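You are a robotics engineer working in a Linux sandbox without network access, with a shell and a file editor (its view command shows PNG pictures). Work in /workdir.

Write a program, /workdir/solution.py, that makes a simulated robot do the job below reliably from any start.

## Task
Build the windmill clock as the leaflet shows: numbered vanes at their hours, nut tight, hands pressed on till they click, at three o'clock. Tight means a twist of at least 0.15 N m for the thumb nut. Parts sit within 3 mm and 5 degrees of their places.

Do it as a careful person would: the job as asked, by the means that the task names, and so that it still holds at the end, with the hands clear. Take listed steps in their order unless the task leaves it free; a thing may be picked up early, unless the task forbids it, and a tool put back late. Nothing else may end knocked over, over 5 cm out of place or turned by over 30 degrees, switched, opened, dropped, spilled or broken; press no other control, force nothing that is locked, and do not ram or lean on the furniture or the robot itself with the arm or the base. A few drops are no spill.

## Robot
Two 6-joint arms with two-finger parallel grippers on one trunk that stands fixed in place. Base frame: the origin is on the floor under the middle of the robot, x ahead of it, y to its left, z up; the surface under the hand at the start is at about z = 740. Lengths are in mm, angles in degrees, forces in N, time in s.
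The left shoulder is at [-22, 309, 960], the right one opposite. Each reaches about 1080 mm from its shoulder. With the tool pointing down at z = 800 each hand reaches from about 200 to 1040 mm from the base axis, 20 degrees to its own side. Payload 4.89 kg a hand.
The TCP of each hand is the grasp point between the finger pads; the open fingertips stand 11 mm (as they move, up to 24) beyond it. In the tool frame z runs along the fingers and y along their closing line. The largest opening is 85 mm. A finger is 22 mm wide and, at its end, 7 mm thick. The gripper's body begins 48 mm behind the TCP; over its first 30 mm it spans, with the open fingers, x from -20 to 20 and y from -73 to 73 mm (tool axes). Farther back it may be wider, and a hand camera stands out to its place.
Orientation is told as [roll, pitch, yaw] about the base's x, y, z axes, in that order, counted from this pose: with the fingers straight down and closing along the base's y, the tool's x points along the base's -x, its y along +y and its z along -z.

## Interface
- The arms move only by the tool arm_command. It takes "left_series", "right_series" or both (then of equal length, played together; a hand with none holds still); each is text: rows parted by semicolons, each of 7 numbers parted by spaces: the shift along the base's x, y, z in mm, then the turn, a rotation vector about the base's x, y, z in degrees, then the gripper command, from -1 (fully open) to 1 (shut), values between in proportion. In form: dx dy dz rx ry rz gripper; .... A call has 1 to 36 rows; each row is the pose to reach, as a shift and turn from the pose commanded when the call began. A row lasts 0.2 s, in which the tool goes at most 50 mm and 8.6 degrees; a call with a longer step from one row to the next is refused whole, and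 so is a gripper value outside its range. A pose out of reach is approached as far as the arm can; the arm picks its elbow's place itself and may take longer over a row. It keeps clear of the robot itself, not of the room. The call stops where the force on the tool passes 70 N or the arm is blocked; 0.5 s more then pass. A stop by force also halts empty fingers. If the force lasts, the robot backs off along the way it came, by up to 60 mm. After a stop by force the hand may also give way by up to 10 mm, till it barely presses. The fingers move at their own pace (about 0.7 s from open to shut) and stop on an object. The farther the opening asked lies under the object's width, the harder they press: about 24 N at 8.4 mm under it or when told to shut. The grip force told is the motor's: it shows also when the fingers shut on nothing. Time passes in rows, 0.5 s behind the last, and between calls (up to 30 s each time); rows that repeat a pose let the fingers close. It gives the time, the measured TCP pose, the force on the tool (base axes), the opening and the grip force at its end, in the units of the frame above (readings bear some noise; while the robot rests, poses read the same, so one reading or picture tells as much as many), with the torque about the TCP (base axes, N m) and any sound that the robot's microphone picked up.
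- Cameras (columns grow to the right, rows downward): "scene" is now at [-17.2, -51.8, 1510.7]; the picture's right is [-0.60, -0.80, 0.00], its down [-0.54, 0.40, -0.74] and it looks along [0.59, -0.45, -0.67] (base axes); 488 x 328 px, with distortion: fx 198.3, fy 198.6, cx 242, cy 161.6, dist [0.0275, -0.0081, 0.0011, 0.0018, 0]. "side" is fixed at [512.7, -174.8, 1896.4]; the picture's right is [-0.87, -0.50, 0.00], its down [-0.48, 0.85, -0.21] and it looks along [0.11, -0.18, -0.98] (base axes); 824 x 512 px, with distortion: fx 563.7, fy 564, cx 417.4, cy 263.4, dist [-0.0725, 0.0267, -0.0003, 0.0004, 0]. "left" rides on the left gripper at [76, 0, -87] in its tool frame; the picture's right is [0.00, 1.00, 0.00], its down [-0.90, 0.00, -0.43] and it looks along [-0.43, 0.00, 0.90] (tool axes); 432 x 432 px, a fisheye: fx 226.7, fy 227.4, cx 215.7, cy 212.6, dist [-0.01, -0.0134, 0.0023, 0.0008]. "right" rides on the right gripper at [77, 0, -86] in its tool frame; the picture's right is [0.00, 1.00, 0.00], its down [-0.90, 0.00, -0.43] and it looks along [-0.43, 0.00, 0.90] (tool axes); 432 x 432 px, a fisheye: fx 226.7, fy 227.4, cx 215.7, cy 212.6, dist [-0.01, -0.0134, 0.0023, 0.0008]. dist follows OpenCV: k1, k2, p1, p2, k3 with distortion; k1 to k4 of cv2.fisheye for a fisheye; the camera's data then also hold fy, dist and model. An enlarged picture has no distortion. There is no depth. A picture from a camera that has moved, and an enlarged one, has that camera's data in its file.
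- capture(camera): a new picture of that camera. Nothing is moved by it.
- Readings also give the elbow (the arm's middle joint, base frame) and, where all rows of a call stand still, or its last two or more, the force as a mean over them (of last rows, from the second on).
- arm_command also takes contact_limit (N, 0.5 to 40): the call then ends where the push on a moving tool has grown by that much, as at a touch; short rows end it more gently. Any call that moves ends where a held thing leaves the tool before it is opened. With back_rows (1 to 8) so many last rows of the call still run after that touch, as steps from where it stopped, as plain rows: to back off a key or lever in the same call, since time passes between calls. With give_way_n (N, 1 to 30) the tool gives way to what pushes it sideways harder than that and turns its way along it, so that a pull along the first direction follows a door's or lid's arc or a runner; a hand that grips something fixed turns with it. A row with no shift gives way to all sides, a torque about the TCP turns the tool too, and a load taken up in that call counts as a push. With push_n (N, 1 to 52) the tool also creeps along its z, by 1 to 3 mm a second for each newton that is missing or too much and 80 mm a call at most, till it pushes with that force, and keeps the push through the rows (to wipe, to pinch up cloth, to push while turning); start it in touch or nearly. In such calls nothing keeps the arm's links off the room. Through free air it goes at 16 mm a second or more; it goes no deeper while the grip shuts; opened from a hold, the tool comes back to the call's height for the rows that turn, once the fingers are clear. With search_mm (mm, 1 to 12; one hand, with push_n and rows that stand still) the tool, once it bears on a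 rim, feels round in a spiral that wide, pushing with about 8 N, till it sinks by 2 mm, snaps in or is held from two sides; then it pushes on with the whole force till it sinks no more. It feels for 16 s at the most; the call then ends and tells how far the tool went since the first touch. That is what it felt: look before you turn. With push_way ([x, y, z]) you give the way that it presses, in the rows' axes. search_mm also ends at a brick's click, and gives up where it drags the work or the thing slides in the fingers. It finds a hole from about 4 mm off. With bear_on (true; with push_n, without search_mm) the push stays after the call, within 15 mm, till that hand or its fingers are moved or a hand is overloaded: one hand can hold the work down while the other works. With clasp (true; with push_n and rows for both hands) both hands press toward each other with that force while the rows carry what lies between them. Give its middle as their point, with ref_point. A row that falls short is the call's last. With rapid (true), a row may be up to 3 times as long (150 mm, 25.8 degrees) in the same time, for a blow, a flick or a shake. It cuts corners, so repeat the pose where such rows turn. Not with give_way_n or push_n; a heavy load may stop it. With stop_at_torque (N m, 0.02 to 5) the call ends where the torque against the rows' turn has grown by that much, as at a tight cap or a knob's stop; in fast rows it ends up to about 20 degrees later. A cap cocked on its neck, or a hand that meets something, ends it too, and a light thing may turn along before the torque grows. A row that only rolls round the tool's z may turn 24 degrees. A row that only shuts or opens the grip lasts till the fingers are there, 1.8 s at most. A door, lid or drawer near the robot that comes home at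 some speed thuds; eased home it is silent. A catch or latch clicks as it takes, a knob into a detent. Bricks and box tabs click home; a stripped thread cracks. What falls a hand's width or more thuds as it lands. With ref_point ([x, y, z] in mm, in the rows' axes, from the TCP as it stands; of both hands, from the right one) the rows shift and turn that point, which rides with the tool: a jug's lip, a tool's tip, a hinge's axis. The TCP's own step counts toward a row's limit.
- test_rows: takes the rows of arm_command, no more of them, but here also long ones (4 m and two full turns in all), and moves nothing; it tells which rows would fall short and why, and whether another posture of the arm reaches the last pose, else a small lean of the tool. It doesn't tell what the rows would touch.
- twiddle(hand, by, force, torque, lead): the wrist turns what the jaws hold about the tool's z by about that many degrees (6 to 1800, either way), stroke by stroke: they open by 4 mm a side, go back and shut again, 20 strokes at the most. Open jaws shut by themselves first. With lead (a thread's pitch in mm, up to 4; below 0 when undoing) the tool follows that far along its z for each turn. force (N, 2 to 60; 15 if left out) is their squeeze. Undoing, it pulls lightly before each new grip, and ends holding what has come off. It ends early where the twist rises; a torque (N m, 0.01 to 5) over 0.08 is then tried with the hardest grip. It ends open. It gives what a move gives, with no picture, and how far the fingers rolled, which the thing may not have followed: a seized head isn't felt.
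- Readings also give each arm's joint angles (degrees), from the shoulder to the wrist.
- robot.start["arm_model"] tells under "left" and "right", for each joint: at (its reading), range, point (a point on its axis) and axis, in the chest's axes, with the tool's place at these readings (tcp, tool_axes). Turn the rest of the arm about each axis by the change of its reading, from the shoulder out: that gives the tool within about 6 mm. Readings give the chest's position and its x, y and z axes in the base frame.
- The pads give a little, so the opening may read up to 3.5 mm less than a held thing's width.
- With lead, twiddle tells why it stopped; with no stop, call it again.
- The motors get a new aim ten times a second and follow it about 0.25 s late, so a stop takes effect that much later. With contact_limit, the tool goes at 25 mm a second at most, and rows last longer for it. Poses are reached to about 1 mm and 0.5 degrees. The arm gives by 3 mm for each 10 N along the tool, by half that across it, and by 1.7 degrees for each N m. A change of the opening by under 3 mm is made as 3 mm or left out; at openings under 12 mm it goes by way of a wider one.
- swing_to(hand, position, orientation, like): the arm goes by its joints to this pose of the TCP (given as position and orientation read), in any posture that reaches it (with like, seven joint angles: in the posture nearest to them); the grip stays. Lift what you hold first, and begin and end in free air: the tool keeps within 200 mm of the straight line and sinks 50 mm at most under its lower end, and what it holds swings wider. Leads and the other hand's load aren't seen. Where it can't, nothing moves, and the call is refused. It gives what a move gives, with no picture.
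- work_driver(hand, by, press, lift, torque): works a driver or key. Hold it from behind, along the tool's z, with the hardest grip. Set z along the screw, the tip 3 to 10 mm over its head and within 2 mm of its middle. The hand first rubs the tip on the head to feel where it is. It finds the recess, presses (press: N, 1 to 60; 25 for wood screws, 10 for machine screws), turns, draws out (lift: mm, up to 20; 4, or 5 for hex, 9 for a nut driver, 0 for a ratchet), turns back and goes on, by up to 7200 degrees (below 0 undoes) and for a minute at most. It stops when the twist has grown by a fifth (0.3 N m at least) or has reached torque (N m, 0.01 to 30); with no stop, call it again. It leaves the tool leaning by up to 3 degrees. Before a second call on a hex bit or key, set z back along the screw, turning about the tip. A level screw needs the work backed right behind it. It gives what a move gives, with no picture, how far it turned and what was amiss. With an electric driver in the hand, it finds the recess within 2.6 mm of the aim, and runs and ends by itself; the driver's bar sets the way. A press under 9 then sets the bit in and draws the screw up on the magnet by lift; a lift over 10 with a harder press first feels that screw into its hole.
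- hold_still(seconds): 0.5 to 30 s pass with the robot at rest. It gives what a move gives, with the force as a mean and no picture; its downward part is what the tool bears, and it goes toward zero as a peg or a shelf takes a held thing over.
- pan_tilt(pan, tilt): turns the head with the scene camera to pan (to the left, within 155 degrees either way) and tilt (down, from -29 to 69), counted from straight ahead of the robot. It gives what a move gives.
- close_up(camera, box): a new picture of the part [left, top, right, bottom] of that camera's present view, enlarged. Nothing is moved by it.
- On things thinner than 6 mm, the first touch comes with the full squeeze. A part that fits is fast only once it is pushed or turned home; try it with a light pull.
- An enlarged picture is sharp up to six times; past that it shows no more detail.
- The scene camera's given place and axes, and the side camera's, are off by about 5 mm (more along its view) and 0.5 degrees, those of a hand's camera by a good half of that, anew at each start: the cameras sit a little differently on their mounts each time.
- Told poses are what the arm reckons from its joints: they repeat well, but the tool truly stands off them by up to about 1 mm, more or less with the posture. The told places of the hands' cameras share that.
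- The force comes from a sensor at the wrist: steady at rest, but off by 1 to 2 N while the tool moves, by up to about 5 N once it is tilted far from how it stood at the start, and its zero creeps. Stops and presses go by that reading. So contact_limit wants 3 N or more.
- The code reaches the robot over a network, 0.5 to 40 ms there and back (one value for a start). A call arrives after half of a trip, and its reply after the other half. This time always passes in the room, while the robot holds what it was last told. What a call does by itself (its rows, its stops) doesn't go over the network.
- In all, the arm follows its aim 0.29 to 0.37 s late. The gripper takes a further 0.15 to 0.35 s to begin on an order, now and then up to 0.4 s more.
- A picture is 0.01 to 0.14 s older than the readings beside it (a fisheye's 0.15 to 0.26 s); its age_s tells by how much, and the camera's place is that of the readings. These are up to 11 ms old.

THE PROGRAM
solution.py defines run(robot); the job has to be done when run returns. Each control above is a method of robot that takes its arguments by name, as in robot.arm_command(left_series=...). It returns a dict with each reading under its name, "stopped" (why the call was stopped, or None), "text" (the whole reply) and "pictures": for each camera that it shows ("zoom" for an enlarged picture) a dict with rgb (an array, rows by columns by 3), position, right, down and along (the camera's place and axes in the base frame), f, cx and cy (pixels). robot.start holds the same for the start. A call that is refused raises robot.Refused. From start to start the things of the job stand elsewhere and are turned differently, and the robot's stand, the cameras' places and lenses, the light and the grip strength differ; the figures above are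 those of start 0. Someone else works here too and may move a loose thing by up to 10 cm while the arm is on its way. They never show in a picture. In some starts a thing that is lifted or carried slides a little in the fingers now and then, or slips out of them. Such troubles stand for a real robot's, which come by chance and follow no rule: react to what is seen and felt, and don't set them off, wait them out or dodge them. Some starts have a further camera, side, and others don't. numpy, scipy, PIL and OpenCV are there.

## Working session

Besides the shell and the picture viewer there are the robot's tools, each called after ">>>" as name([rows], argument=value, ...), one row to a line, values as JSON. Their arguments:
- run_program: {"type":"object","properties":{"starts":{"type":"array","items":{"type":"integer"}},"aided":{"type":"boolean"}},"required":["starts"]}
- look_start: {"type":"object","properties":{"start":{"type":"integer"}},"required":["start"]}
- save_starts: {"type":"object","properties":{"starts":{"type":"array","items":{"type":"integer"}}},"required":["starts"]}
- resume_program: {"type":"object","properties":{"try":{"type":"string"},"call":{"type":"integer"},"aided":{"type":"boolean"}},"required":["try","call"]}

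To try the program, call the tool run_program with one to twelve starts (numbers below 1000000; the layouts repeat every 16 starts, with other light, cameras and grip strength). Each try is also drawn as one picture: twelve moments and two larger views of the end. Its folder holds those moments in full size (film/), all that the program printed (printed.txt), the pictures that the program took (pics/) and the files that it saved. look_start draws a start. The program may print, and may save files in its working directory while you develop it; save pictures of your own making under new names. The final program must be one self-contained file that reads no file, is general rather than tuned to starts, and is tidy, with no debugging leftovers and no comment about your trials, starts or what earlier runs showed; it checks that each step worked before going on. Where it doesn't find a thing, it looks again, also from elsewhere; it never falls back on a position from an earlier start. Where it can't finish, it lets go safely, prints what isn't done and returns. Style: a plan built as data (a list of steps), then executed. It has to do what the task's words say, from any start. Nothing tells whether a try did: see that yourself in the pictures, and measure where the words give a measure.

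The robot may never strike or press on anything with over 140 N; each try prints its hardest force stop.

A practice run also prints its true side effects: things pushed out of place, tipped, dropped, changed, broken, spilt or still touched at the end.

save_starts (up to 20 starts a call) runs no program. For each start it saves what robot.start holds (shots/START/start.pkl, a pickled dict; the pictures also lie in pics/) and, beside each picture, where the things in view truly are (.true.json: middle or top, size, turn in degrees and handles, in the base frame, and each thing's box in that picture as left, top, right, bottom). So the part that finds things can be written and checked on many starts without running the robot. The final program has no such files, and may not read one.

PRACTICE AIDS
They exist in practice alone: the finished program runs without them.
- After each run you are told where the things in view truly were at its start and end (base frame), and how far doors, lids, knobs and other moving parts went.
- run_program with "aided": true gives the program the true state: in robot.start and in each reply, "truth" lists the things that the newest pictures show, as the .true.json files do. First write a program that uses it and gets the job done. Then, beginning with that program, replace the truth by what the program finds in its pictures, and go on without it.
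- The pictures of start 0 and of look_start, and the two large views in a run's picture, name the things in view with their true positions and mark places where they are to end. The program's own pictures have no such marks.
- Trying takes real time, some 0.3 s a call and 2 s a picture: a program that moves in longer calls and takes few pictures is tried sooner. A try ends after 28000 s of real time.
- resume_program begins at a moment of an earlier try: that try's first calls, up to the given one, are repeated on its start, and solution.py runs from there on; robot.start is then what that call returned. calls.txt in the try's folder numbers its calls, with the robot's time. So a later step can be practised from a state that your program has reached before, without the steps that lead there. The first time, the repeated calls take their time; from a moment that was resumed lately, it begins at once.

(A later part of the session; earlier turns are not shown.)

```bash
cd /workdir && cat src/e_scene.py
```

```text
# ---------------------------------------------------------------- where things are

def box(centre, *half):
    """The corners of a box around a point, or around a pose's origin."""
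    corners = np.array(list(itertools.product(*((-h, h) for h in half))), float)
    return apply(centre, corners) if np.ndim(centre) == 2 else corners + centre


def around(points, margin):
    return (points[::5, None] + box(np.zeros(3), margin, margin, 0)).reshape(-1, 3)


class Scene:
    """What is known of the board, the wheel and the loose parts, and how it is found out."""

    HAND_CORNERS = np.array([(x, y, z, 1) for x, y in rectangle(25, 73) for z in (-48, -240)]
                            + [(105, y, -90, 1) for y in (-25, 25)]).T
    BEYOND = 150.0             # no part of an arm goes farther beyond the board's right end, toward the wall
    FOREARM = 53.0             # half of its thickness
    TRAVEL_HEIGHT = 125.0      # of the TCP over the board: the fingers clear the spindle
    FOUND = 0.55               # the least score of a part that counts as seen
    WHEEL_FOUND = 0.4
    STATIONS = [(0, -330, 0), (0, 330, 0), (0, 0, 0),      # x, y and yaw on the board, to survey from
                (40, -440, 90), (40, 440, 90), (0, -150, 90), (0, 150, 90)]

    def __init__(self, link):
        self.link, self.arms = link, [Arm(link, "right"), Arm(link, "left")]
        self.board = self.wheel = self.working = None
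        self.mounted = [("plain", 12)]     # kinds and hours; the vane for twelve comes mounted
        self.loose = []
        self.leads = []                    # places at which a part went missing
        self.ghosts = []                   # parts that were not there on a closer look

    @property
    def clock(self):
        return FRAME + joined(MODELS[kind].shape.at(seat(kind, hour)) for kind, hour in self.mounted)

    @property
    def seated(self):
        return [Part(kind, self.wheel @ seat(kind, hour)) for kind, hour in self.mounted]

    def mount(self, kind, hour):
        """Notes that a part which was loose now belongs to the clock."""
        self.mounted.append((kind, hour))
        self.loose = [part for part in self.loose if not (part.kind == kind and part.is_at(self.seated[-1]))]

    def heights(self, points, margin=0.0):
        """How high the points are over the board, widened by the margin, or over the table."""
        local = apply(inv(self.board), points)
        return local[..., 2] + BOARD_THICKNESS * (abs(local[..., :2]) > BOARD_SIZE / 2 + margin).any(-1)

    def strain(self, arm, tools):
        """What tool poses cost: more near the leaflet, the wall or the end of the reach, infinite out of bounds."""
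        posture = arm.posture(tools)
        corners = (inv(self.board) @ tools @ self.HAND_CORNERS)[..., :2, :]
        behind = corners[..., 0, :].max(-1) - BOARD_SIZE[0] / 2
        beside = -corners[..., 1, :].min(-1) - BOARD_SIZE[1] / 2
        forearm = self.FOREARM - apply(inv(self.board), posture.forearm)[..., 1] - BOARD_SIZE[1] / 2
        allowed = arm.reaches(tools) & (np.maximum(beside, forearm) < self.BEYOND)
        stretched = 20 * (arm.SPARE_REACH - posture.spare).clip(0)
        return np.where(allowed, 1.5 * (behind - 15).clip(0) + 0.3 * (beside - 70).clip(0) + stretched, np.inf)

    def travel(self, arm, pose):
        """Moves the empty hand to the pose, once the other arm is out of the way."""
        if self.working is not arm:
            self.park(self.arms[arm is self.arms[0]])
            self.working = arm
        arm.travel(pose, self.board[2, 3] + self.TRAVEL_HEIGHT)

    def park(self, arm):
        pose = level(*arm.base[:2] * (1, 0.85) + (380, 0), TABLE + 290) @ DOWN
        if abs(difference(pose, arm.aim)).max() > 5:
            arm.travel(pose, TABLE + 200)

    def viewpoint(self, arm, target, distance, yaws, least_tilt=0):
        """The best pose from which the arm's camera looks down on the target, and its cost."""
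        outward = np.cross((0, 0, -1), unit((target - arm.base) * (1, 1, 0)))
        options = list(itertools.product(range(least_tilt, 41, 10), enumerate(yaws)))
        back = shift(*-arm.lens[:3, 3] - distance * unit(np.array([-0.14, 0, 1])))
        poses = np.array([shift(*target) @ turn(*outward * tilt) @ turn(z=yaw) @ DOWN @ back
                          for tilt, (_, yaw) in options])
        costs = [tilt + 2 * rank for tilt, (rank, _) in options] + self.strain(arm, poses)
        return costs.min(), poses[costs.argmin()]

    def view(self, target, distance, yaws=None, arm=None, least_tilt=0):
        """Brings a hand's camera over the target. Returns that arm."""
        choices = []
        for each in [arm] if arm else self.arms:
            near = heading(each.aim @ DOWN) + np.array([0, 40, -40, 80, -80, 130, -130, 180])
            cost, pose = self.viewpoint(each, target, distance, near if yaws is None else yaws, least_tilt)
            cost += 0.05 * norm(target - each.base) + 15 * (each is not self.working)
            choices.append((cost, pose, each))
        cost, pose, arm = min(choices, key=lambda choice: choice[0])
        if cost == np.inf:
            raise Trouble(f"no camera gets a view of {target.round()}")
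        if not arm.calibrated:
            self.calibrate(arm)
        self.travel(arm, pose)
        return arm

    # ------------------------------------------------------------ the wheel

    def spot_wheel(self):
        """Finds the wheel roughly, from wherever the cameras are; else from other places."""
        head, plane = Camera(self.link.robot, "scene"), level(700, -100, TABLE + BOARD_THICKNESS)
        for pan in (None, 0, -45, 45):
            if pan is not None:
                self.link.call("pan_tilt", pan=pan, tilt=45)
                for arm, side in zip(self.arms, (-1, 1)):
                    arm.travel(level(450, side * (350 - abs(pan) * 3), TABLE + 330) @ DOWN, TABLE + 300)
            whole = head.picture()
            cameras = [lambda points: head.picture(whole.told, points)] + [a.picture for a in self.arms]
            for picture, closer in zip([whole, None, None], cameras):
                for rough in sightings(self.clock, 20, [picture or closer(None)], plane, (450, 800), 4, count=3):
                    match = self.search_wheel([closer(box(rough.pose, 170, 170, 20))], rough.pose, 40)
                    if match.score > self.WHEEL_FOUND:
                        self.wheel = self.board = match.pose
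                        return
        raise Trouble("the clock frame is nowhere to be seen")

    def search_wheel(self, pictures, near, reach):
        clock = self.clock
        guesses = sightings(clock, 20, pictures, near, (130 + reach, 130 + reach), 2, count=3)
        score, pose = best_of(fit(clock, shift(z=z) @ guess.pose, pictures, LEVEL, 6)
                              for guess in guesses for z in (-10, 0, 10))
        hours = round(wrapped(heading(near) - heading(pose)) / 30)
        unturned = fit(clock, pose @ turn(z=30 * hours), pictures, LEVEL, 3)
        if unturned.score > score - 0.06:      # a full wheel looks much the same at every hour
            score, pose = unturned
        return Match(score, level(*pose[:2, 3], near[2, 3], heading(pose)))

    def find_wheel(self, arm=None):
        """Looks for the wheel around the place where it was."""
        for distance, tilt in ((300, 0), (400, 10)):
            viewer = self.view(self.wheel[:3, 3], distance, arm=arm, least_tilt=tilt)
            match = self.search_wheel([viewer.picture(box(self.wheel, 200, 240, 20))], self.wheel, 130)
            if match.score > self.WHEEL_FOUND:
                self.wheel = match.pose
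                return
        raise Trouble("the clock frame is not where it was")

    def calibrate(self, arm):
        """Finds how the camera sits on the hand, from several views of the wheel.

        The arm's heights count from the wheel from then on, so that both arms agree on them.
        """
        arm.calibrated = True
        try:
            self.find_wheel(arm)
            pictures = []
            for distance, yaw, tilt in ((260, 0, 0), (190, 100, 0), (210, 0, 30), (190, -100, 0)):
                yaw += arm.posture(arm.aim).bearing
                self.view(apply(self.wheel, (0, 0, 20)), distance, [yaw, yaw + 25, yaw - 25], arm, tilt)
                pictures += [arm.picture(box(self.wheel @ shift(z=20), h, h, 10)) for h in (125, 55)]
            wheel = self.adjust(arm.camera, pictures)
        except Trouble:
            arm.calibrated, arm.camera.mount = False, np.eye(4)
            raise
        datum = arm.camera.datum = shift(z=self.board[2, 3] - wheel[2, 3])
        self.wheel, arm.aim = datum @ wheel, datum @ arm.aim

    def adjust(self, camera, pictures):
        """Fits the camera's mount and the wheel's pose together. Returns that pose."""
        clock, fits = self.clock, []
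        for depth in (-12, -6, 0, 6, 12):
            camera.mount = shift(z=depth)
            fits.append((fit(clock, self.wheel, pictures[::2], LEVEL, 7, calibrate=True), camera.mount))
        match, camera.mount = max(fits, key=lambda pair: pair[0].score)
        start = level(*match.pose[:2, 3], self.wheel[2, 3], heading(match.pose))
        wheel = fit(clock, start, pictures, LEVEL * (1, 1, 0.2, 1, 1, 1), 3, calibrate=True).pose
        if min(fit(clock, wheel, [picture], FIXED, 0).score for picture in pictures) < 0.3:
            raise Trouble(f"the {camera.name} camera could not be calibrated")
        return wheel

    def track_wheel(self, pictures, others=Shape()):
        """Takes the wheel's pose anew from pictures in which it is about where it was.

        Others hide a part of it and cast shadows on the rest: then less of it has to show.
        It stands on the board, unless the pictures plainly show that the arm errs in height here.
        """
        clock, start = self.clock, shift(z=self.board[2, 3] - self.wheel[2, 3]) @ self.wheel
        match = fit(clock, start, pictures, FLAT, 5, others)
        if match.score < self.FOUND:
            moves = [turn(z=yaw) for yaw in (-8, -4, 4, 8)] + [shift(*step) for step in circle(7, 6)]
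            guesses = [match.pose] + [start @ move for move in moves]
            match = best_of([match] + [fit(clock, guess, pictures, FLAT, 5, others) for guess in guesses])
        afloat = fit(clock, match.pose, pictures, LEVEL, 5, others)
        if afloat.score > match.score + 0.12 and abs((afloat.pose - start)[2, 3]) < 3:
            match = afloat
        if match.score < self.WHEEL_FOUND - 0.1 * bool(others.lumps):
            raise Trouble("the wheel is not where it was")
        self.wheel = match.pose

    def is_seated(self, kind, hour, pictures, rise=0.0):
        """Whether the pictures show this part on its seat, or by rise above it."""
        model, place = MODELS[kind], shift(z=rise) @ self.wheel @ seat(kind, hour)
        above = joined(MODELS[other].shape.at(self.wheel @ seat(other, at)) for other, at in self.mounted
                       if MODELS[other].seat[2, 3] > model.seat[2, 3])
        guesses = [place @ turn(z=yaw) for yaw in ((0,) if model.symmetry == 360 else (-10, 0, 10))]
        flat, free = (best_of(fit(model.shape, guess, pictures, slack, 3, above) for guess in guesses)
                      for slack in (FLAT, FREE))
        seen = free if free.score > flat.score + 0.15 else flat
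        off, lifted = difference(seen.pose, place), apply(seen.pose - place, model.shape.points)[:, 2].max()
        return (seen.score > 0.45 and norm(off[:2]) < 2.5 and off[2] < 3 and lifted < 5
                and (model.symmetry < 360 or abs(off[5]) < 4))

    def amiss(self):
        """The mounted parts that none of several views shows on their seats."""
        doubtful = self.mounted[1:]
        for yaw in (0, 120, -120):
            if doubtful:
                yaws = heading(self.wheel) + yaw + np.array([0, 30, -30, 60, -60])
                arm = self.view(apply(self.wheel, (0, 0, 30)), 250, yaws, least_tilt=20 * (yaw == 0))
                self.track_wheel([arm.picture(box(self.wheel @ shift(z=25), 150, 150, 0))])
                doubtful = [place for place in doubtful if not self.confirms(arm, *place)]
        return doubtful

    def confirms(self, arm, kind, hour):
        part = Part(kind, self.wheel @ seat(kind, hour))
        pictures = [arm.picture(around(part.points, 10))]
        return (self.is_seated(kind, hour, pictures)
                and (kind not in NUMERALS or numeral(pictures, part.pose) in (kind, None)))

    # ------------------------------------------------------------ loose parts

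    def from_spindle(self, points):
        """How near to the spindle the points come, seen from above."""
        return norm(points[..., :2] - self.wheel[:2, 3], axis=-1).min(-1)

    def on_wheel(self, part):
        return self.from_spindle(part.points) < DIAL_RADIUS + 7

    def on_spindle(self, part):
        return self.from_spindle(part.pose[None, :3, 3]) < 6

    def locate(self, guess, pictures, crowded=False):
        """Fits a part near the guess: lying flat, else leaning on the board's edge, else on other things."""
        shape, eye, pivot = guess.model.shape, pictures[0].place[:3, 3], guess.middle
        pictures = [picture for picture in pictures if picture.shows(guess.points).mean() > 0.1] or pictures
        flat = shift(*pivot) @ turn(z=heading(guess.pose)) @ shift(*-apply(inv(guess.pose), pivot))
        crowded = crowded or self.on_wheel(guess) or any(map(guess.touches, self.loose))

        def raised(pose, height):
            return shift(*(pivot - eye) * height / (pivot - eye)[2]) @ pose

        def resting(pose, height=0, margin=0):
            for _ in range(2):
                pose = raised(pose, height - self.heights(apply(pose, shape.points), margin).min())
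            return pose

        def tilted(*angles):
            return [shift(*pivot) @ turn(*angle * way) @ shift(*-pivot) @ flat
                    for angle in angles for way in circle(1, 8)]

        def likely(match, stage):
            points = apply(match.pose, shape.points)
            sunk, afloat = -self.heights(points, -2.5).min(), self.heights(points, 2.5).min() * (not crowded)
            doubt = 0.04 * stage + 0.03 * max(sunk - 2, afloat - 2, 0) + 0.004 * max(lean(match.pose) - 20, 0)
            return Match(match.score - doubt, match.pose)

        top = self.board[2, 3] - flat[2, 3]
        board = BOARD.at(shift(z=-1.5) @ self.board)
        beside_rim = RIM_RADIUS - 8 < self.from_spindle(guess.points) < DIAL_RADIUS + 20
        roof = self.clock.at(self.wheel) if beside_rim else Shape()
        stages = [(FLAT, board + roof, [raised(flat, top), raised(flat, top - BOARD_THICKNESS)]),
                  (FREE, board, [guess.pose] + [resting(pose) for pose in tilted(8, 20, 35)])]
        if crowded:
            stages.append((FREE, board, [resting(pose, h) for pose in [flat] + tilted(15) for h in (10, 20, 32, 50)]))
        best = Match(0.0, guess.pose)
        for stage, (slack, others, starts) in enumerate(stages):
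            if best.score < 0.8:
                best = best_of([best] + [likely(fit(shape, start, pictures, slack, 4, others), stage)
                                         for start in starts])
        kind = numeral(pictures, best.pose) if guess.model is VANE_MODEL else guess.kind
        afloat = self.heights(apply(best.pose, shape.points), -2.5).min() > 0 and not crowded
        pose = resting(best.pose, margin=-2.5) if afloat else best.pose
        return Part(kind or guess.kind, pose, best.score - 0.12 * (kind is None))

    def sighted(self, kind, pictures, plane, half, count):
        model = MODELS[kind]
        turns = range(0, model.symmetry, 5)
        return [Part(kind, pose, score) for score, pose in
                sightings(model.shape, model.face, pictures, plane, half, 1.3, turns, count, model.dark)]

    def recognise(self, pictures, plane, half, kinds):
        """The loose parts of these kinds that the pictures show around the plane's origin."""
        vanes = any(MODELS[kind] is VANE_MODEL for kind in kinds)
        guesses = self.sighted("plain", pictures, plane, half, 20) if vanes else []
        for kind in kinds:
            if MODELS[kind] is not VANE_MODEL:
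                guesses += self.sighted(kind, pictures, plane, half, 5)
        mounted, found = self.seated, []
        for guess in sorted(guesses, key=lambda part: -part.score):
            sure = [part for part in mounted + found if part.score > 0.75]
            if guess.score > 0.45 and not any(guess.is_at(part) for part in sure):
                found.append(self.locate(guess, pictures))
                found[-1].score -= 0.1 * sum(found[-1].is_at(ghost) for ghost in self.ghosts)
        found = sorted(found, key=lambda part: -part.score)
        return [part for k, part in enumerate(found) if part.score > self.FOUND
                and not any(part.is_at(other) for other in mounted + found[:k])]

    def track_board(self, pictures):
        """Takes the board's pose anew, unless the pictures leave it open where along its length they lie."""
        matches = [fit(BOARD, self.board @ shift(y=y), pictures, FLAT, 15) for y in (0, -20, 20, -40, 40)]
        best = best_of(matches)
        rival = best_of(match for match in matches if norm((match.pose - best.pose)[:3, 3]) > 4)
        if best.score > max(rival.score + 0.06, 0.6):
            self.board = best.pose

    def survey(self, x, y, yaw):
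        """Notes the loose parts around this place on the board."""
        wanted = Counter(kind for kind, _ in {step[1:] for step in PLAN if step.kind} - set(self.mounted))
        plane, half = self.board @ level(x, y, 0, yaw), (220, 270)
        arm = self.view(plane[:3, 3], 500, heading(plane) + np.array([0, 180, 30, -30]))
        tiles = [arm.picture(box(plane @ shift(*corner), 115, 140, 0)) for corner in rectangle(105, 130)]
        self.track_board(tiles)
        found = self.recognise(tiles, plane, half, list(wanted))
        missed = [part for part in self.loose if not any(map(part.is_at, found))]
        aside = [part for part in missed
                 if self.on_spindle(part) or (abs(apply(inv(plane), part.middle)[:2]) + 50 > half).any()]
        buried = [Part(part.kind, part.pose, self.FOUND) for part in missed
                  if part not in aside and any(map(part.touches, found))]
        found = sorted(found + aside + buried, key=lambda part: -part.score)
        self.loose = [part for k, part in enumerate(found)
                      if [other.kind for other in found[:k]].count(part.kind) < wanted[part.kind]]

    def examine(self, part, arm):
        """Looks at a loose part from the hand over it. Returns it as it is now, or None if it is gone."""
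        pictures = [arm.picture(around(part.points, 18))]
        seen = self.locate(part, pictures)
        if seen.score < 0.8:      # it may lie on a thing that it hides
            higher = self.locate(seen, pictures, crowded=True)
            seen = higher if higher.score > seen.score + 0.04 else seen
        if seen.score < 0.7:
            plane = level(*part.middle[:2], part.pose[2, 3])
            others = [self.locate(guess, pictures) for guess in self.sighted(part.kind, pictures, plane, (80, 80), 3)]
            seen = max([seen] + [other for other in others if norm(other.middle - part.middle) < 30],
                       key=lambda each: each.score)
        if seen.score < self.FOUND:
            self.ghosts.append(part)
            self.lose(part)
            return None
        self.loose = [other for other in self.loose if other is not part and not other.is_at(seen)] + [seen]
        return seen

    def inspect(self, part):
        """Examines a loose part from straight above; what no camera gets a view of is no part of the clock."""
        try:
            return self.examine(part, self.view(part.middle, 280))
        except Trouble:
            self.ghosts.append(part)
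            self.lose(part)
            raise

    def lose(self, part):
        self.loose.remove(part)
        self.leads.append(part.middle)

    def follow_leads(self):
        while self.leads:
            self.survey(*apply(inv(self.board), self.leads.pop())[:2].clip(-350, 350) * (0.3, 1), 0)

    def find(self, kind):
        """Follows the leads, then searches the whole board, until a loose part of this kind is known."""
        self.follow_leads()
        for station in self.STATIONS:
            if any(part.kind == kind for part in self.loose):
                return
            self.survey(*station)
        if not any(part.kind == kind for part in self.loose):
            self.ghosts.clear()
            raise Trouble(f"no {kind} is to be seen")
```

```bash
cd /workdir && cat src/f_planner.py
```

```text
# ---------------------------------------------------------------- how to hold and where to put

RELEASE = 9            # the fingers open by this much to let a part go


def rake_slant(facing, pitch):
    """A cost and a pose for shut fingers that push along x: they ride up on what they overhang."""
    overhang = abs(pitch * np.cos(np.radians(facing)))
    tips = level(-0.2 * overhang, 0, 0, facing) @ tilted_tool(0, pitch)
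    return 1.5 * overhang + 5 * bool(facing % 90), tips @ shift(11 * np.sign(pitch), 0, -fingertip(0))


RAKES = [rake_slant(facing, pitch) for facing in range(0, 360, 15) for pitch in range(-48, 49, 6)]


def cheapest(costs, allowed):
    """The index of the least finite cost that is allowed, or None."""
    for flat in np.argsort(costs, axis=None)[:np.isfinite(costs).sum()]:
        index = np.unravel_index(flat, costs.shape)
        if allowed(*index):
            return index
    return None


class Planner:
    """Chooses parts, arms and grasps, places to set a part down, and the way there."""

    RELAY = 70.0       # the cost of setting a part down on its way and taking it anew
    LIFT = 35.0

    def __init__(self, scene):
        self.scene = scene
        self.failures = []     # tool poses at which a grasp went wrong
        self.slips = 0         # how often in a row a load was lost: slanting grasps are shunned the more

    def obstacles(self, but=()):
        scene = self.scene
        frame = apply(scene.wheel, np.vstack([FRAME.surface, (0, 0, SPINDLE_TOP)]))
        return np.vstack([frame] + [part.surface for part in scene.seated + scene.loose if part not in but])

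    def efforts(self, tools, lift):
        """What the tool poses cost each arm; infinite if they, or the poses lift higher, are out of reach."""
        return np.array([np.where(arm.reaches(shift(z=lift) @ tools), self.scene.strain(arm, tools), np.inf)
                         for arm in self.scene.arms]) + 0.2 * lean(tools)

    def penalties(self, tools):
        """A cost for poses much like those that have been tried in vain."""
        return sum(12 * (norm((tools - failed)[..., :3, :] * (40, 40, 40, 1), axis=(-2, -1)) < 14)
                   for failed in self.failures)

    def is_clear(self, tool, widths, obstacles):
        """Whether the hand keeps off the obstacles and the ground at these openings."""
        obstacles = np.vstack([obstacles, apply(shift(z=-1.3) @ self.scene.board, BOARD.points)])
        near = apply(inv(tool), obstacles[norm(obstacles - tool[:3, 3], axis=1) < 170])
        return (CAMERA_HOUSING.clearance(near) > 8
                and self.scene.heights(apply(tool, CAMERA_HOUSING.points), 10).min() > 15
                and all(self.scene.heights(apply(tool, gripper(width).points), 1.5).min() > -0.3
                        and gripper(width).clearance(near) > 1.0 for width in widths))

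    def seats(self, kind, hour):
        """The poses in which the part is at its place."""
        return np.array([self.scene.wheel @ seat(kind, hour) @ turn(z=yaw)
                         for yaw in range(0, 360, MODELS[kind].symmetry)])

    def seating(self, kind, hour, tools):
        """The tool poses at the seats for these tools in the part's frame, and their costs by arm."""
        poses = self.seats(kind, hour)[:, None] @ tools
        costs = self.efforts(poses, MODELS[kind].rise)
        return poses, np.where(lean(poses) <= MODELS[kind].most_lean, costs, np.inf)

    def choose(self, kind, hour):
        """The part, arm and grasp that are best for this place, and whether they do without a relay."""
        scene, model = self.scene, MODELS[kind]
        parts = [part for part in scene.loose if part.kind == kind]
        parts = [part for part in parts if scene.on_wheel(part)] or parts
        picks = np.array([part.pose for part in parts])[:, None] @ model.tools
        puts, put_costs = self.seating(kind, hour, model.tools)
        costs = self.efforts(picks, self.LIFT) + model.costs + self.slips * lean(model.tools)
        costs += np.array([6 * (arm is not scene.working) for arm in scene.arms])[:, None, None]
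        costs += np.array([0.02 * norm(part.middle - puts[0, 0, :3, 3]) + 100 * (part.score < 0.65)
                           for part in parts])[:, None]
        costs += self.penalties(picks)
        costs = costs[:, :, None] + np.insert(put_costs, len(puts), self.RELAY, axis=1)[:, None]
        obstacles = [self.obstacles(but=[part]) for part in parts]

        @functools.lru_cache(None)
        def can_pick(p, g):
            return self.is_clear(picks[p, g], (model.grasps[g].width, model.grasps[g].opening), obstacles[p])

        def allowed(_, p, s, g):
            width = model.grasps[g].width
            return can_pick(p, g) and (s == len(puts) or self.is_clear(puts[s, g], [width + RELEASE], obstacles[p]))

        choice = cheapest(costs, allowed)
        if choice is None:
            return parts[0], None, None, False
        a, p, s, g = choice
        return parts[p], scene.arms[a], model.grasps[g], s < len(puts)

    def prospect(self, part, push):
        """What it costs to push a part this far: it should end in the open, near an arm and well on the board.

        It has to miss the wheel and, if it lies off the board, the board's edge, at which it would jam.
        """
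        scene, obstacles = self.scene, self.obstacles(but=[part])
        if part.middle[2] < scene.board[2, 3] - 2.5:
            obstacles = np.vstack([obstacles, apply(scene.board, BOARD.surface)])
        path = part.surface + np.multiply.outer((0, 0.33, 0.67, 1), push)[:, None]
        radii, places = scene.from_spindle(path), np.array([part.middle, part.middle + push])
        before, after = abs(apply(inv(scene.board), places)[:, :2]) - BOARD_SIZE / 2
        bounds = (-20, 55 if before.max() > 0 else -20)
        far = (np.min([norm((places - arm.base)[:, :2], axis=1) for arm in scene.arms], axis=0) - 850).clip(0)
        if (radii.min() < min(radii[0] - 1, (RIM_RADIUS if scene.on_wheel(part) else DIAL_RADIUS) + 10)
                or (after > np.maximum(before + 3, bounds)).any() or before.max() > max(after.max() + 3, 0)
                or far[1] > max(far[0] + 5, 60)):
            return np.inf
        room = KDTree(obstacles[:, :2]).query(path[1:, :, :2], distance_upper_bound=20)[0].clip(0, 20)
        return ((20 - room).mean(1) @ (5, 5, 15) + norm((after + 100).clip(0)) + far[1]
                + 2 * max(DIAL_RADIUS + 10 - radii[-1], 0))

    def stands_behind(self, part, way):
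        """Poses for shut fingers that are to push the part this way, at its middle or at an end, and their costs."""
        tall = part.model.shape.points[part.model.shape.points[:, 2] > 4]
        for x, cost in ((tall[:, 0].mean(), 0), (0.8 * tall[:, 0].min(), 30), (0.8 * tall[:, 0].max(), 30)):
            frame = level(*apply(part.pose, (x, 0, 0))[:2], 0, way)
            outline = apply(inv(frame) @ part.pose, tall)
            rear, _, top = min(outline[abs(outline[:, 1]) < 12], key=lambda point: point[0])
            for extra, slant in RAKES:
                tool = frame @ shift(rear - 17) @ slant
                tips = apply(tool, gripper(0).points)
                rise = 1.5 + max(-self.scene.heights(tips, 2).min(), part.points[:, 2].min() - tips[:, 2].min())
                if tips[:, 2].min() + rise < top - 3:
                    yield shift(z=rise) @ tool, cost + extra

    def raking(self, part):
        """An arm, a pose for its shut fingers behind the part, and a stroke that pushes it to a better place."""
        scene, options = self.scene, []
        for way in heading(scene.board) + np.arange(0, 360, 15):
            along = turn(z=way)[:3, 0]
            prospects = {length: self.prospect(part, (length - 8) * along) for length in (125, 70, 35)}
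            if min(prospects.values()) < np.inf:
                options += [(tool, length * along, cost + prospect) for tool, cost in self.stands_behind(part, way)
                            for length, prospect in prospects.items()]
        if not options:
            raise Trouble(f"the {part.kind} cannot be pushed anywhere")
        tools, strokes, costs = map(np.array, zip(*options))
        ends = np.array([shift(*stroke) @ tool for tool, stroke in zip(tools, strokes)])
        costs = costs + self.efforts(tools, self.LIFT) + self.efforts(ends, self.LIFT) + self.penalties(tools)
        obstacles = self.obstacles()
        fixed = np.vstack([self.obstacles(but=scene.loose), apply(scene.board, BOARD.points)])

        def free_share(k):
            """How much of a stroke the fingers make before they would meet the clock or the board's edge."""
            ahead = (shift(*strokes[k] * count / 16) @ tools[k] for count in range(1, 17))
            clear = (gripper(0).clearance(apply(inv(tool), fixed)) > 0.5 for tool in ahead)
            return sum(itertools.takewhile(bool, clear)) / 16

        choice = cheapest(costs, lambda _, k: self.is_clear(tools[k], [0], obstacles) and free_share(k) > 0.5)
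        if choice is None:
            raise Trouble(f"the {part.kind} lies out of reach")
        a, k = choice
        return scene.arms[a], tools[k], free_share(k) * strokes[k]

    def way_out(self, part):
        """The shift that draws a part out from under the vanes' ends, which it would lift off."""
        wheel = self.scene.wheel
        nearest = min((part.points - wheel[:3, 3])[:, :2], key=norm)
        covered = self.scene.clock.at(wheel).hides(around(part.points, 4), part.middle + (0, 0, 1e4)).any()
        return unit(nearest) * (DIAL_RADIUS + 8 - norm(nearest)) * (covered and norm(nearest) > RIM_RADIUS - 2)

    def working_place(self):
        """Where the frame is to stand, well on the board, so that a nearly upright hand reaches every seat."""
        scene, firm = self.scene, VANE_MODEL.tools[VANE_MODEL.costs < 3]
        tools = np.array([shift(z=VANE_MODEL.rise) @ seat("plain", hour) @ firm for hour in range(1, 12)])
        place, nearer = scene.wheel, shift(*unit(scene.wheel[:3, 3] * (-1, -1, 0)) * 4)
        while (not np.any([arm.reaches(place @ tools, 22) for arm in scene.arms], axis=(0, 2)).all()
               and scene.heights(place[:3, 3], -85) < BOARD_THICKNESS / 2):
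            place = nearer @ place
        return place

    def handle(self, place):
        """An arm and a grasp to slide the frame to this place: on the rim's near side, or on a vane's end there."""
        scene, obstacles = self.scene, self.obstacles()
        options = [Grasp(0, turn(z=angle) @ level(109.7, 0, 6 + fingertip(16), yaw) @ DOWN, 16, 34)
                   for angle in range(0, 360, 15) for yaw in (90, -90)]
        options += [grasp._replace(tool=seat(kind, hour) @ grasp.tool) for kind, hour in scene.mounted
                    if MODELS[kind] is VANE_MODEL for grasp in vane_grasps(42) if lean(grasp.tool) < 1]
        tools = np.array([grasp.tool for grasp in options])
        costs = self.efforts(scene.wheel @ tools, self.LIFT) + self.efforts(place @ tools, self.LIFT)
        costs += [grasp.cost + 0.5 * norm((place @ grasp.tool)[:2, 3]) for grasp in options]
        costs += np.array([3 * (arm is not scene.working) for arm in scene.arms])[:, None]
        choice = cheapest(costs, lambda _, k: self.is_clear(scene.wheel @ tools[k], [options[k].opening], obstacles))
        if choice is None:
            raise Trouble("the frame cannot be grasped")
        return scene.arms[choice[0]], options[choice[1]]

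    def best_seat(self, load):
        """The seat that the arm comes to most easily with its load."""
        _, costs = self.seating(load.kind, load.hour, inv(load.hold)[None])
        seats = self.seats(load.kind, load.hour)
        turns = [abs(wrapped(heading(each) - heading(load.pose))) for each in seats]
        return seats[np.argmin(costs[self.scene.arms.index(load.arm), :, 0].clip(0, 1e3) + 0.02 * np.array(turns))]

    def onward(self, kind, hour, spots):
        """What it costs at best to take a part from each of these spots to its seat."""
        model, obstacles = MODELS[kind], self.obstacles()
        puts, costs = self.seating(kind, hour, model.tools)
        best = np.full(len(spots), 2 * self.RELAY)
        for a, by_seat in enumerate(costs + model.costs):
            seats, least = by_seat.argmin(0), by_seat.min(0)
            usable = (g for g in np.argsort(least) if least[g] < self.RELAY
                      and self.is_clear(puts[seats[g], g], [model.grasps[g].width + RELEASE], obstacles))
            for g in itertools.islice(usable, 12):
                best = np.minimum(best, least[g] + self.efforts(spots @ model.tools[g], self.LIFT)[a])
        return best

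    def free_spot(self, load):
        """A free place on the board where the load can be set down, and taken anew for its seat."""
        scene, model, tool = self.scene, MODELS[load.kind], load.stance @ inv(load.hold)
        middle = Part(load.kind, np.eye(4)).middle * (1, 1, 0)
        spots = np.array([level(x, y, 0, yaw) @ shift(*-middle) for x in range(-140, 141, 20)
                          for y in range(-420, 421, 20) for yaw in range(0, 360, 30)])
        outlines = model.shape.points[::4] @ spots[:, :2, :3].transpose(0, 2, 1) + spots[:, None, :2, 3]
        costs = self.efforts(scene.board @ spots @ tool, self.LIFT)[scene.arms.index(load.arm)]
        usable = np.isfinite(costs) & (abs(outlines) < BOARD_SIZE / 2 - 8).all(axis=(1, 2))
        width, obstacles = round(load.arm.width), self.obstacles()
        tree = KDTree(apply(inv(scene.board), obstacles)[:, :2])
        room = tree.query(outlines[usable], distance_upper_bound=30)[0].min(1).clip(0, 30)
        on_wheel = norm(outlines[usable] - (inv(scene.board) @ scene.wheel)[:2, 3], axis=-1).min(1) < DIAL_RADIUS + 12
        costs = costs[usable] + 2 * (30 - room) + 150 * on_wheel
        spots, costs = scene.board @ spots[usable][room > 8], costs[room > 8]
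        costs += sum(0.02 * norm(spots[:, :3, 3] - pose[:3, 3], axis=1) for pose in (load.pose, scene.wheel))
        choice = cheapest(costs + self.onward(load.kind, load.hour, spots),
                          lambda k: self.is_clear(spots[k] @ tool, [width + RELEASE], obstacles))
        if choice is None:
            raise Trouble(f"there is no room to set the {load.kind} down")
        return spots[choice]

    def route(self, load, target):
        """Tool poses up to the target that keep the load low, yet clear of all that it passes over."""
        arm, obstacles = load.arm, self.obstacles()
        tree = KDTree(obstacles[:, :2])
        moving = np.vstack([apply(load.hold, MODELS[load.kind].shape.points[::2]),
                            gripper(round(arm.width)).points[::2], CAMERA_HOUSING.points])
        line, lifts = arm.way(arm.aim, target, 25), []
        for pose in line:
            points = apply(pose, moving)
            floors = [obstacles[near, 2].max(initial=self.scene.board[2, 3] + 10)
                      for near in tree.query_ball_point(points[:, :2], 26)]
            lifts.append(pose[2, 3] + max((np.array(floors) + 9 - points[:, 2]).max(), 0))
        heights = [max(lifts[max(k - 1, 0):k + 2]) for k in range(len(line))]
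        return [arm.within_reach(shift(z=z - pose[2, 3]) @ pose) for pose, z in zip(line, heights)] + [target]
```

```bash
cd /workdir && cat src/g_job.py
```

```text
# ---------------------------------------------------------------- the work

class Load:
    """A part in an arm's fingers, meant for this hour; hold is its pose in the tool frame."""

    def __init__(self, arm, kind, hour, hold):
        self.arm, self.kind, self.hour, self.hold, self.width = arm, kind, hour, hold, arm.width

    @property
    def pose(self):
        return self.arm.pose @ self.hold

    @property
    def stance(self):
        """The part's pose as it first touches flat ground, with the fingertips level."""
        tool = inv(self.hold)
        closing = tool[:3, 1]
        levelled = turn(*unit(np.cross((0, 0, 1), closing)) * np.degrees(np.arcsin(closing[2])))
        points = np.vstack([MODELS[self.kind].shape.points, apply(tool, gripper(round(self.width)).points)])
        return shift(z=-apply(levelled, points)[:, 2].min()) @ levelled

    @property
    def is_lost(self):
        return self.arm.width < 0.55 * self.width


class Job:
    """The steps of the plan and the moves that they are made of."""

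    TRIES = 7
    STANDOFF = 45.0    # the hand looks at a part from this far before its grasp
    BEARING = 4.5      # aiming this much too low makes the arm press with about 9 N
    TIGHT = 0.15       # N m
    FIRM_PUSH = 32.0   # N

    def __init__(self, robot):
        self.link = Link(robot)
        self.scene = Scene(self.link)
        self.planner = Planner(self.scene)
        self.load = None
        self.home = None           # where the frame stood at first
        self.todo = set(range(len(PLAN)))
        self.fastened = False      # once the nut has been turned, nothing under it is taken off again

    # ------------------------------------------------------------ taking and carrying

    def approach(self, kind, hour):
        """Brings open fingers over a part of this kind, until it is seen to lie as was thought."""
        for leeway in (2.5, 2.5, 2.5, 3.5, 4.5, 5.5):
            self.scene.find(kind)
            part, arm, grasp, direct = self.planner.choose(kind, hour)
            if grasp is None:
                part = self.scene.inspect(part)
                if part and self.planner.choose(kind, hour)[2] is None:
                    self.rake(part)
                continue
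            if not arm.calibrated:
                self.scene.calibrate(arm)
            arm.opening = grasp.opening
            self.scene.travel(arm, arm.within_reach(part.pose @ grasp.tool @ shift(z=-self.STANDOFF)))
            seen = self.scene.examine(part, arm)
            if seen is None:
                self.planner.failures.append(part.pose @ grasp.tool)
            elif seen.kind == kind and abs(difference(seen.pose, part.pose)).max() < leeway:
                return seen, arm, grasp, direct
        raise Trouble(f"the {kind} is not seen well enough to be grasped")

    def rake(self, part):
        """Pushes a part that cannot be grasped where it lies to a better place, with shut fingers."""
        try:
            arm, tool, stroke = self.planner.raking(part)
        finally:
            self.scene.lose(part)
        arm.opening = 0
        self.scene.travel(arm, tool @ shift(z=-30))
        self.planner.failures.append(tool)
        if not arm.move(tool, step=4, contact_limit=5):
            arm.move(shift(*stroke) @ tool, step=5, contact_limit=5)
        arm.move(shift(*-3 * unit(stroke)) @ arm.aim, arm.aim @ shift(z=-35))
        if self.scene.on_wheel(part):
            self.scene.find_wheel()

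    def take(self, kind, hour):
        """Picks up a part of this kind. Tells whether the grasp is fit for its seat."""
        part, arm, grasp, direct = self.approach(kind, hour)
        tool = part.pose @ grasp.tool
        arm.move(tool @ shift(z=-24))
        arm.move(tool, step=5, contact_limit=7)
        short = difference(arm.pose, tool)[:3]
        if norm(short) < 3 and short[2] < 1.3:
            arm.set_opening(0)
        if abs(arm.width - grasp.width) > 4:
            self.planner.failures.append(tool)
            self.scene.leads.append(part.middle)
            arm.set_opening(grasp.opening)
            arm.move(arm.within_reach(tool @ shift(z=-self.STANDOFF)))
            raise Trouble(f"the fingers did not get hold of the {kind}")
        self.scene.loose.remove(part)
        self.load = Load(arm, kind, hour, inv(arm.pose) @ part.pose)
        way_out = self.planner.way_out(part)
        if way_out.any():
            arm.move(arm.within_reach(shift(*way_out, 1) @ arm.aim), step=5, contact_limit=8)
        return direct

    def carry(self, pose):
        """Brings the load to this pose."""
        load = self.load
        stopped = load.arm.move(*self.planner.route(load, pose @ inv(load.hold)))
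        if stopped:
            self.link.call("hold_still", seconds=1)      # fingers that have lost their load go on shutting
        if load.is_lost:
            raise Trouble(f"the {load.kind} slipped out of the fingers")
        if stopped or norm((load.pose - pose)[:3, 3]) > 15:
            self.scene.park(load.arm)      # the next try sets out from the open
            raise Trouble(f"the {load.kind} was held up on its way")

    def measure_load(self, also=np.empty((0, 3))):
        """Finds how the load sits in the fingers. Returns the picture, which also shows these points."""
        load, shape = self.load, MODELS[self.load.kind].shape
        points = apply(load.pose, shape.points)
        pictures = [load.arm.picture(np.vstack([around(points, 8), also]))]
        match = fit(shape, load.pose, pictures, FLAT, 5)
        if match.score < 0.8:
            slid = [load.arm.pose @ shift(x, 0, z) @ turn(y=pitch) @ load.hold
                    for x in (0, -8, 8) for z in (0, 4) for pitch in (0, -12, 12)]
            slid += [load.pose @ turn(z=yaw) for yaw in range(-12, 13, 3) if yaw]
            other = best_of(fit(shape, guess, pictures, FREE, 5) for guess in slid)
            match = other if other.score > match.score + 0.1 else match
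        if match.score < 0.45:
            raise Trouble(f"the {load.kind} is not seen in the fingers")
        load.hold = inv(load.arm.pose) @ match.pose
        return pictures

    def let_go(self):
        """Opens the fingers and draws back. Returns the part as it should lie now."""
        load, self.load = self.load, None
        part, arm = Part(load.kind, load.pose), load.arm
        self.planner.slips = self.planner.slips + 1 if load.is_lost else 0
        arm.set_opening(max(arm.width, load.width) + RELEASE)
        arm.move(arm.aim @ shift(z=-15), arm.within_reach(arm.aim @ shift(z=-self.STANDOFF)))
        return part

    def set_down(self):
        """Lays the load on a free place of the board."""
        load, spot = self.load, self.planner.free_spot(self.load)
        self.carry(shift(z=18) @ spot @ load.stance)
        load.arm.move(shift(z=-6) @ spot @ load.stance @ inv(load.hold), step=3, contact_limit=4)
        self.let_go()
        self.scene.loose.append(Part(load.kind, spot))

    def slide_frame(self, place, leeway):
        """Slides the frame along the board to this place, unless it stands within the leeway of it."""
        scene = self.scene
        if scene.from_spindle(place[None, :3, 3]) > leeway:
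            arm, grasp = self.planner.handle(place)
            tool, arm.opening = scene.wheel @ grasp.tool, grasp.opening
            scene.travel(arm, shift(z=35) @ tool)
            if not arm.move(tool, step=5, contact_limit=7):
                arm.set_opening(0)
                arm.move(place @ grasp.tool, step=4, contact_limit=20)
                arm.set_opening(grasp.opening)
            arm.move(shift(z=35) @ arm.aim)
            scene.find_wheel()
        if scene.from_spindle(place[None, :3, 3]) > leeway:
            raise Trouble("the frame did not come along")

    # ------------------------------------------------------------ seating

    def clear_wheel(self, but):
        """Takes loose parts of other kinds off the wheel, the highest first."""
        self.scene.follow_leads()
        for part in sorted(self.scene.loose, key=lambda part: -part.middle[2]):
            if part.kind != but and self.scene.on_wheel(part):
                self.take(part.kind, 12)
                self.set_down()

    def bring(self, kind, hour):
        """Fetches a part and lines it up over its seat. Returns the seat in the wheel's frame."""
        self.clear_wheel(but=kind)
        for _ in range(4):
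            if self.take(kind, hour):
                goal = inv(self.scene.wheel) @ self.planner.best_seat(self.load)
                self.carry(self.scene.wheel @ shift(z=MODELS[kind].rise) @ goal)
                self.line_up(goal)
                return goal
            self.set_down()
        raise Trouble(f"the {kind} cannot be brought to its place")

    def measure_both(self):
        """Takes the poses of the load and of the wheel under it from one picture."""
        pictures = self.measure_load(box(self.scene.wheel @ shift(z=20), 60, 60, 0))
        self.scene.track_wheel(pictures, MODELS[self.load.kind].shape.at(self.load.pose))

    def line_up(self, goal):
        """Holds the load right over its seat."""
        load, model = self.load, MODELS[self.load.kind]
        for _ in range(4):
            self.measure_both()
            tool = self.scene.wheel @ shift(z=model.rise) @ goal @ inv(load.hold)
            if not load.arm.reaches(tool, 1, 174) or lean(tool) > model.most_lean + 4:
                raise Trouble(f"the {load.kind} sits askew in the fingers")
            if abs(difference(tool, load.arm.pose)).max() < 1.5:
                return
            load.arm.move(tool)
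        raise Trouble(f"the {load.kind} does not stay in line with its place")

    def settle(self, goal, leeway):
        """Lowers the load to within the leeway of its seat.

        Where it catches, it is lowered once more; a round part then feels for the spindle.
        Failing that, it is lifted and lined up anew. Once it has sunk past a catch, the leeway is wider,
        for it may have slid down in the fingers.
        """
        load, arm, model = self.load, self.load.arm, MODELS[self.load.kind]
        for _ in range(3):
            seated, heights = self.scene.wheel @ goal, []
            tool = seated @ inv(load.hold)
            for feel in (False, False, model is not VANE_MODEL):
                if feel:
                    arm.follow([arm.aim], push_n=9, push_way=[0, 0, -1], search_mm=3)
                else:
                    arm.move(shift(z=arm.pose[2, 3] - tool[2, 3] - 1) @ tool, shift(z=-1.5) @ tool,
                             step=3, contact_limit=9)
                if load.is_lost:
                    raise Trouble(f"the {load.kind} slipped out of the fingers")
                heights.append(load.pose[2, 3] - seated[2, 3])
                if heights[-1] < leeway + 3 * (heights[0] - heights[-1] > 4.5):
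                    return
            arm.move(shift(z=model.rise) @ tool)
            self.line_up(goal)
        raise Trouble(f"the {load.kind} does not go down on its place")

    def look_at_seat(self, arm, part):
        """Returns a picture of the part on the wheel, and takes the wheel's pose from it."""
        scene = self.scene
        pictures = [arm.picture(np.vstack([around(part.points, 10), box(scene.wheel @ shift(z=20), 70, 70, 0)]))]
        scene.track_wheel(pictures, part.model.shape.at(part.pose))
        return pictures

    def release(self, rise=0.0):
        """Lets go of the load and checks that it sits on its seat, or by rise above it."""
        scene, arm, hour = self.scene, self.load.arm, self.load.hour
        part = self.let_go()
        scene.loose.append(part)
        if not scene.is_seated(part.kind, hour, self.look_at_seat(arm, part), rise):
            raise Trouble(f"the {part.kind} does not sit on its place")

    # ------------------------------------------------------------ turning and pressing

    def wring(self, arm, grip, twist):
        """Grips the nut, bears down so that the frame cannot turn along, twists and opens again."""
        arm.move(grip)
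        unloaded = arm.read("torque")[2]
        arm.set_opening(0)
        try:
            if abs(arm.width - 26.5) > 3:
                raise Trouble("the fingers did not get hold of the nut")
            arm.move(shift(z=-self.BEARING) @ grip, step=2.5)
            return twist(arm, unloaded)
        finally:
            arm.move(shift(z=self.BEARING) @ arm.aim)
            arm.set_opening(38)

    def run_down(self, arm, _):
        """Turns the nut as far as the wrist goes. Tells whether it met its seat."""
        return arm.move(shift(z=-THREAD_PITCH * 300 / 360) @ arm.aim @ turn(z=300), stop_at_torque=0.15)

    def nip_up(self, arm, unloaded):
        """Turns the nut by degrees until it is well tight. Returns the twist that it has borne."""
        twists = [0, 0]
        while twists[-2] < 2 * self.TIGHT - 0.04 and len(twists) < 18:
            arm.move(arm.aim @ turn(z=3))
            twists = sorted(twists + [arm.read("torque")[2] - unloaded])
        return twists[-2]

    def point(self, goal):
        """Turns the clock hand that rests on the spindle until it points at its hour."""
        load = self.load
        for _ in range(4):
            self.measure_both()
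            off, hub = wrapped(heading(self.scene.wheel @ goal) - heading(load.pose)), load.pose[:3, 3]
            if abs(off) < 0.8 or self.link.clicked:
                return
            load.arm.move(shift(*hub) @ turn(z=off) @ shift(*-hub) @ load.arm.aim)
        raise Trouble(f"the {load.kind} does not point at its hour")

    def push_home(self, arm):
        """Pushes straight down, harder and harder, until a click is heard or something gives."""
        start, floor = arm.aim, arm.pose[2, 3] - 3.5
        for depth in np.arange(2, 24, 2):
            if not self.link.clicked and arm.read("wrist_force")[2] < self.FIRM_PUSH and arm.pose[2, 3] > floor:
                arm.move(shift(z=-depth) @ start)
        arm.move(shift(z=arm.pose[2, 3] - start[2, 3]) @ start)

    def press_hub(self, arm, hand):
        """Presses a clock hand home with a fingertip on either side of the spindle."""
        arm.opening = 8
        tool = level(*hand.pose[:3, 3], heading(arm.aim @ DOWN)) @ shift(z=9.5 + fingertip(8)) @ DOWN
        arm.move(shift(z=20) @ tool)
        arm.move(shift(z=-2) @ tool, step=3, contact_limit=4)
        self.push_home(arm)
        arm.move(arm.within_reach(shift(z=self.STANDOFF) @ tool))

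    # ------------------------------------------------------------ the steps

    def look_round(self, *_):
        self.scene.spot_wheel()
        for station in self.scene.STATIONS[:2]:
            self.scene.survey(*station)
        self.home = self.scene.wheel

    def draw_frame_near(self, *_):
        self.slide_frame(self.planner.working_place(), 8)

    def set_vane(self, kind, hour):
        self.settle(self.bring(kind, hour), 6.0)
        self.release()
        self.scene.mount(kind, hour)

    def set_cover(self, kind, hour):
        self.settle(self.bring(kind, hour), 12.0)
        self.release()
        self.scene.mount(kind, hour)

    def start_nut(self, kind, hour):
        self.settle(self.bring(kind, hour), THREAD_LENGTH + 3)
        self.release(THREAD_LENGTH)

    def tighten_nut(self, kind, hour):
        scene = self.scene
        nut = Part(kind, scene.wheel @ seat(kind, hour))
        grip = nut.pose @ shift(z=2.8 + fingertip(26)) @ DOWN
        arm = max(scene.arms, key=lambda arm: (min(arm.posture(grip).spare, arm.SPARE_REACH), arm is scene.working))
        grip, arm.opening = grip @ turn(z=arm.posture(grip).roll - 155), 38
        scene.travel(arm, shift(z=30) @ grip)
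        twist, self.fastened = 0.0, True
        for _ in range(12):
            if twist < self.TIGHT + 0.04 and self.wring(arm, grip, self.run_down):
                twist = self.wring(arm, grip, self.nip_up)
        arm.move(arm.within_reach(shift(z=35) @ arm.aim))
        if twist < self.TIGHT + 0.04 or not scene.is_seated(kind, hour, self.look_at_seat(arm, nut)):
            raise Trouble("the nut is not tight on the cover")
        scene.mount(kind, hour)
        print(f"The nut is tight: it bore {twist:.2f} N m.")

    def press_hand(self, kind, hour):
        """A hand that has clicked is fast: from then on it is never lifted again."""
        goal = self.bring(kind, hour)
        arm, self.link.heard = self.load.arm, ""
        try:
            self.settle(goal, 3.0)
            self.point(goal)
            self.push_home(arm)
        except Trouble:
            if not self.link.clicked:
                raise
        if not self.link.clicked:
            self.release()
            self.press_hub(arm, Part(kind, self.scene.wheel @ goal))
        if not self.link.clicked:
            raise Trouble(f"the {kind} did not click")
        if self.load:
            self.let_go()
        self.scene.mount(kind, hour)

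    def put_frame_back(self, *_):
        self.slide_frame(self.home, 15)

    def check_parts(self, *_):
        """Looks the mounted parts over. One that has left its seat is to be set anew, as is what covers it."""
        scene = self.scene
        amiss, cover = scene.amiss(), ("cover", 12)
        if amiss and not self.fastened:
            anew = amiss + [cover, ("nut", 12)]
            if cover in scene.mounted:
                scene.loose.append(Part("cover", scene.wheel @ seat(*cover)))
            scene.mounted = [place for place in scene.mounted if place not in anew]
            self.todo |= {index for index, step in enumerate(PLAN) if step[1:] in anew}
            scene.leads.append(scene.wheel[:3, 3])
        if amiss:
            raise Trouble("not on their seats: " + ", ".join(f"{kind} at {hour}" for kind, hour in amiss))

    # ------------------------------------------------------------ going through the plan

    def free_hand(self):
        if self.load and self.load.is_lost:
            self.scene.leads.append(self.let_go().middle)
        elif self.load:
            self.set_down()

    def recover(self):
        """Frees the hand after a step went wrong, and takes a fresh look at the clock."""
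        self.free_hand()
        if self.scene.wheel is not None:
            self.scene.find_wheel()
            if not self.fastened:
                self.check_parts()

    def work(self):
        """Does the first step that is still to do, until none is left or one has failed too often."""
        failures, troubled = Counter(), False
        while self.todo and failures[min(self.todo)] < self.TRIES:
            index = min(self.todo)
            try:
                if troubled:
                    self.recover()
                self.perform(PLAN[index])
                self.todo.remove(index)
                troubled = False
            except SETBACKS as trouble:
                print(f"{describe(PLAN[index])}: {trouble}")
                failures[index] += 1
                troubled = True

    def perform(self, step):
        getattr(self, step.action)(step.kind, step.hour)

    def withdraw(self):
        """Lets go of what is still held and takes both hands clear of the work."""
        for move in (self.free_hand, *(functools.partial(self.scene.park, arm) for arm in self.scene.arms)):
            try:
                move()
            except SETBACKS as trouble:
                print(f"withdrawing: {trouble}")


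def describe(step):
    return step.action.replace("_", " ") + (f" ({step.kind} at {step.hour})" if step.kind else "")


def run(robot):
    job = Job(robot)
    job.work()
    job.withdraw()
    undone = [describe(PLAN[index]) for index in sorted(job.todo)]
    print("Not done: " + ", ".join(undone) if undone else "The clock is built.")
```

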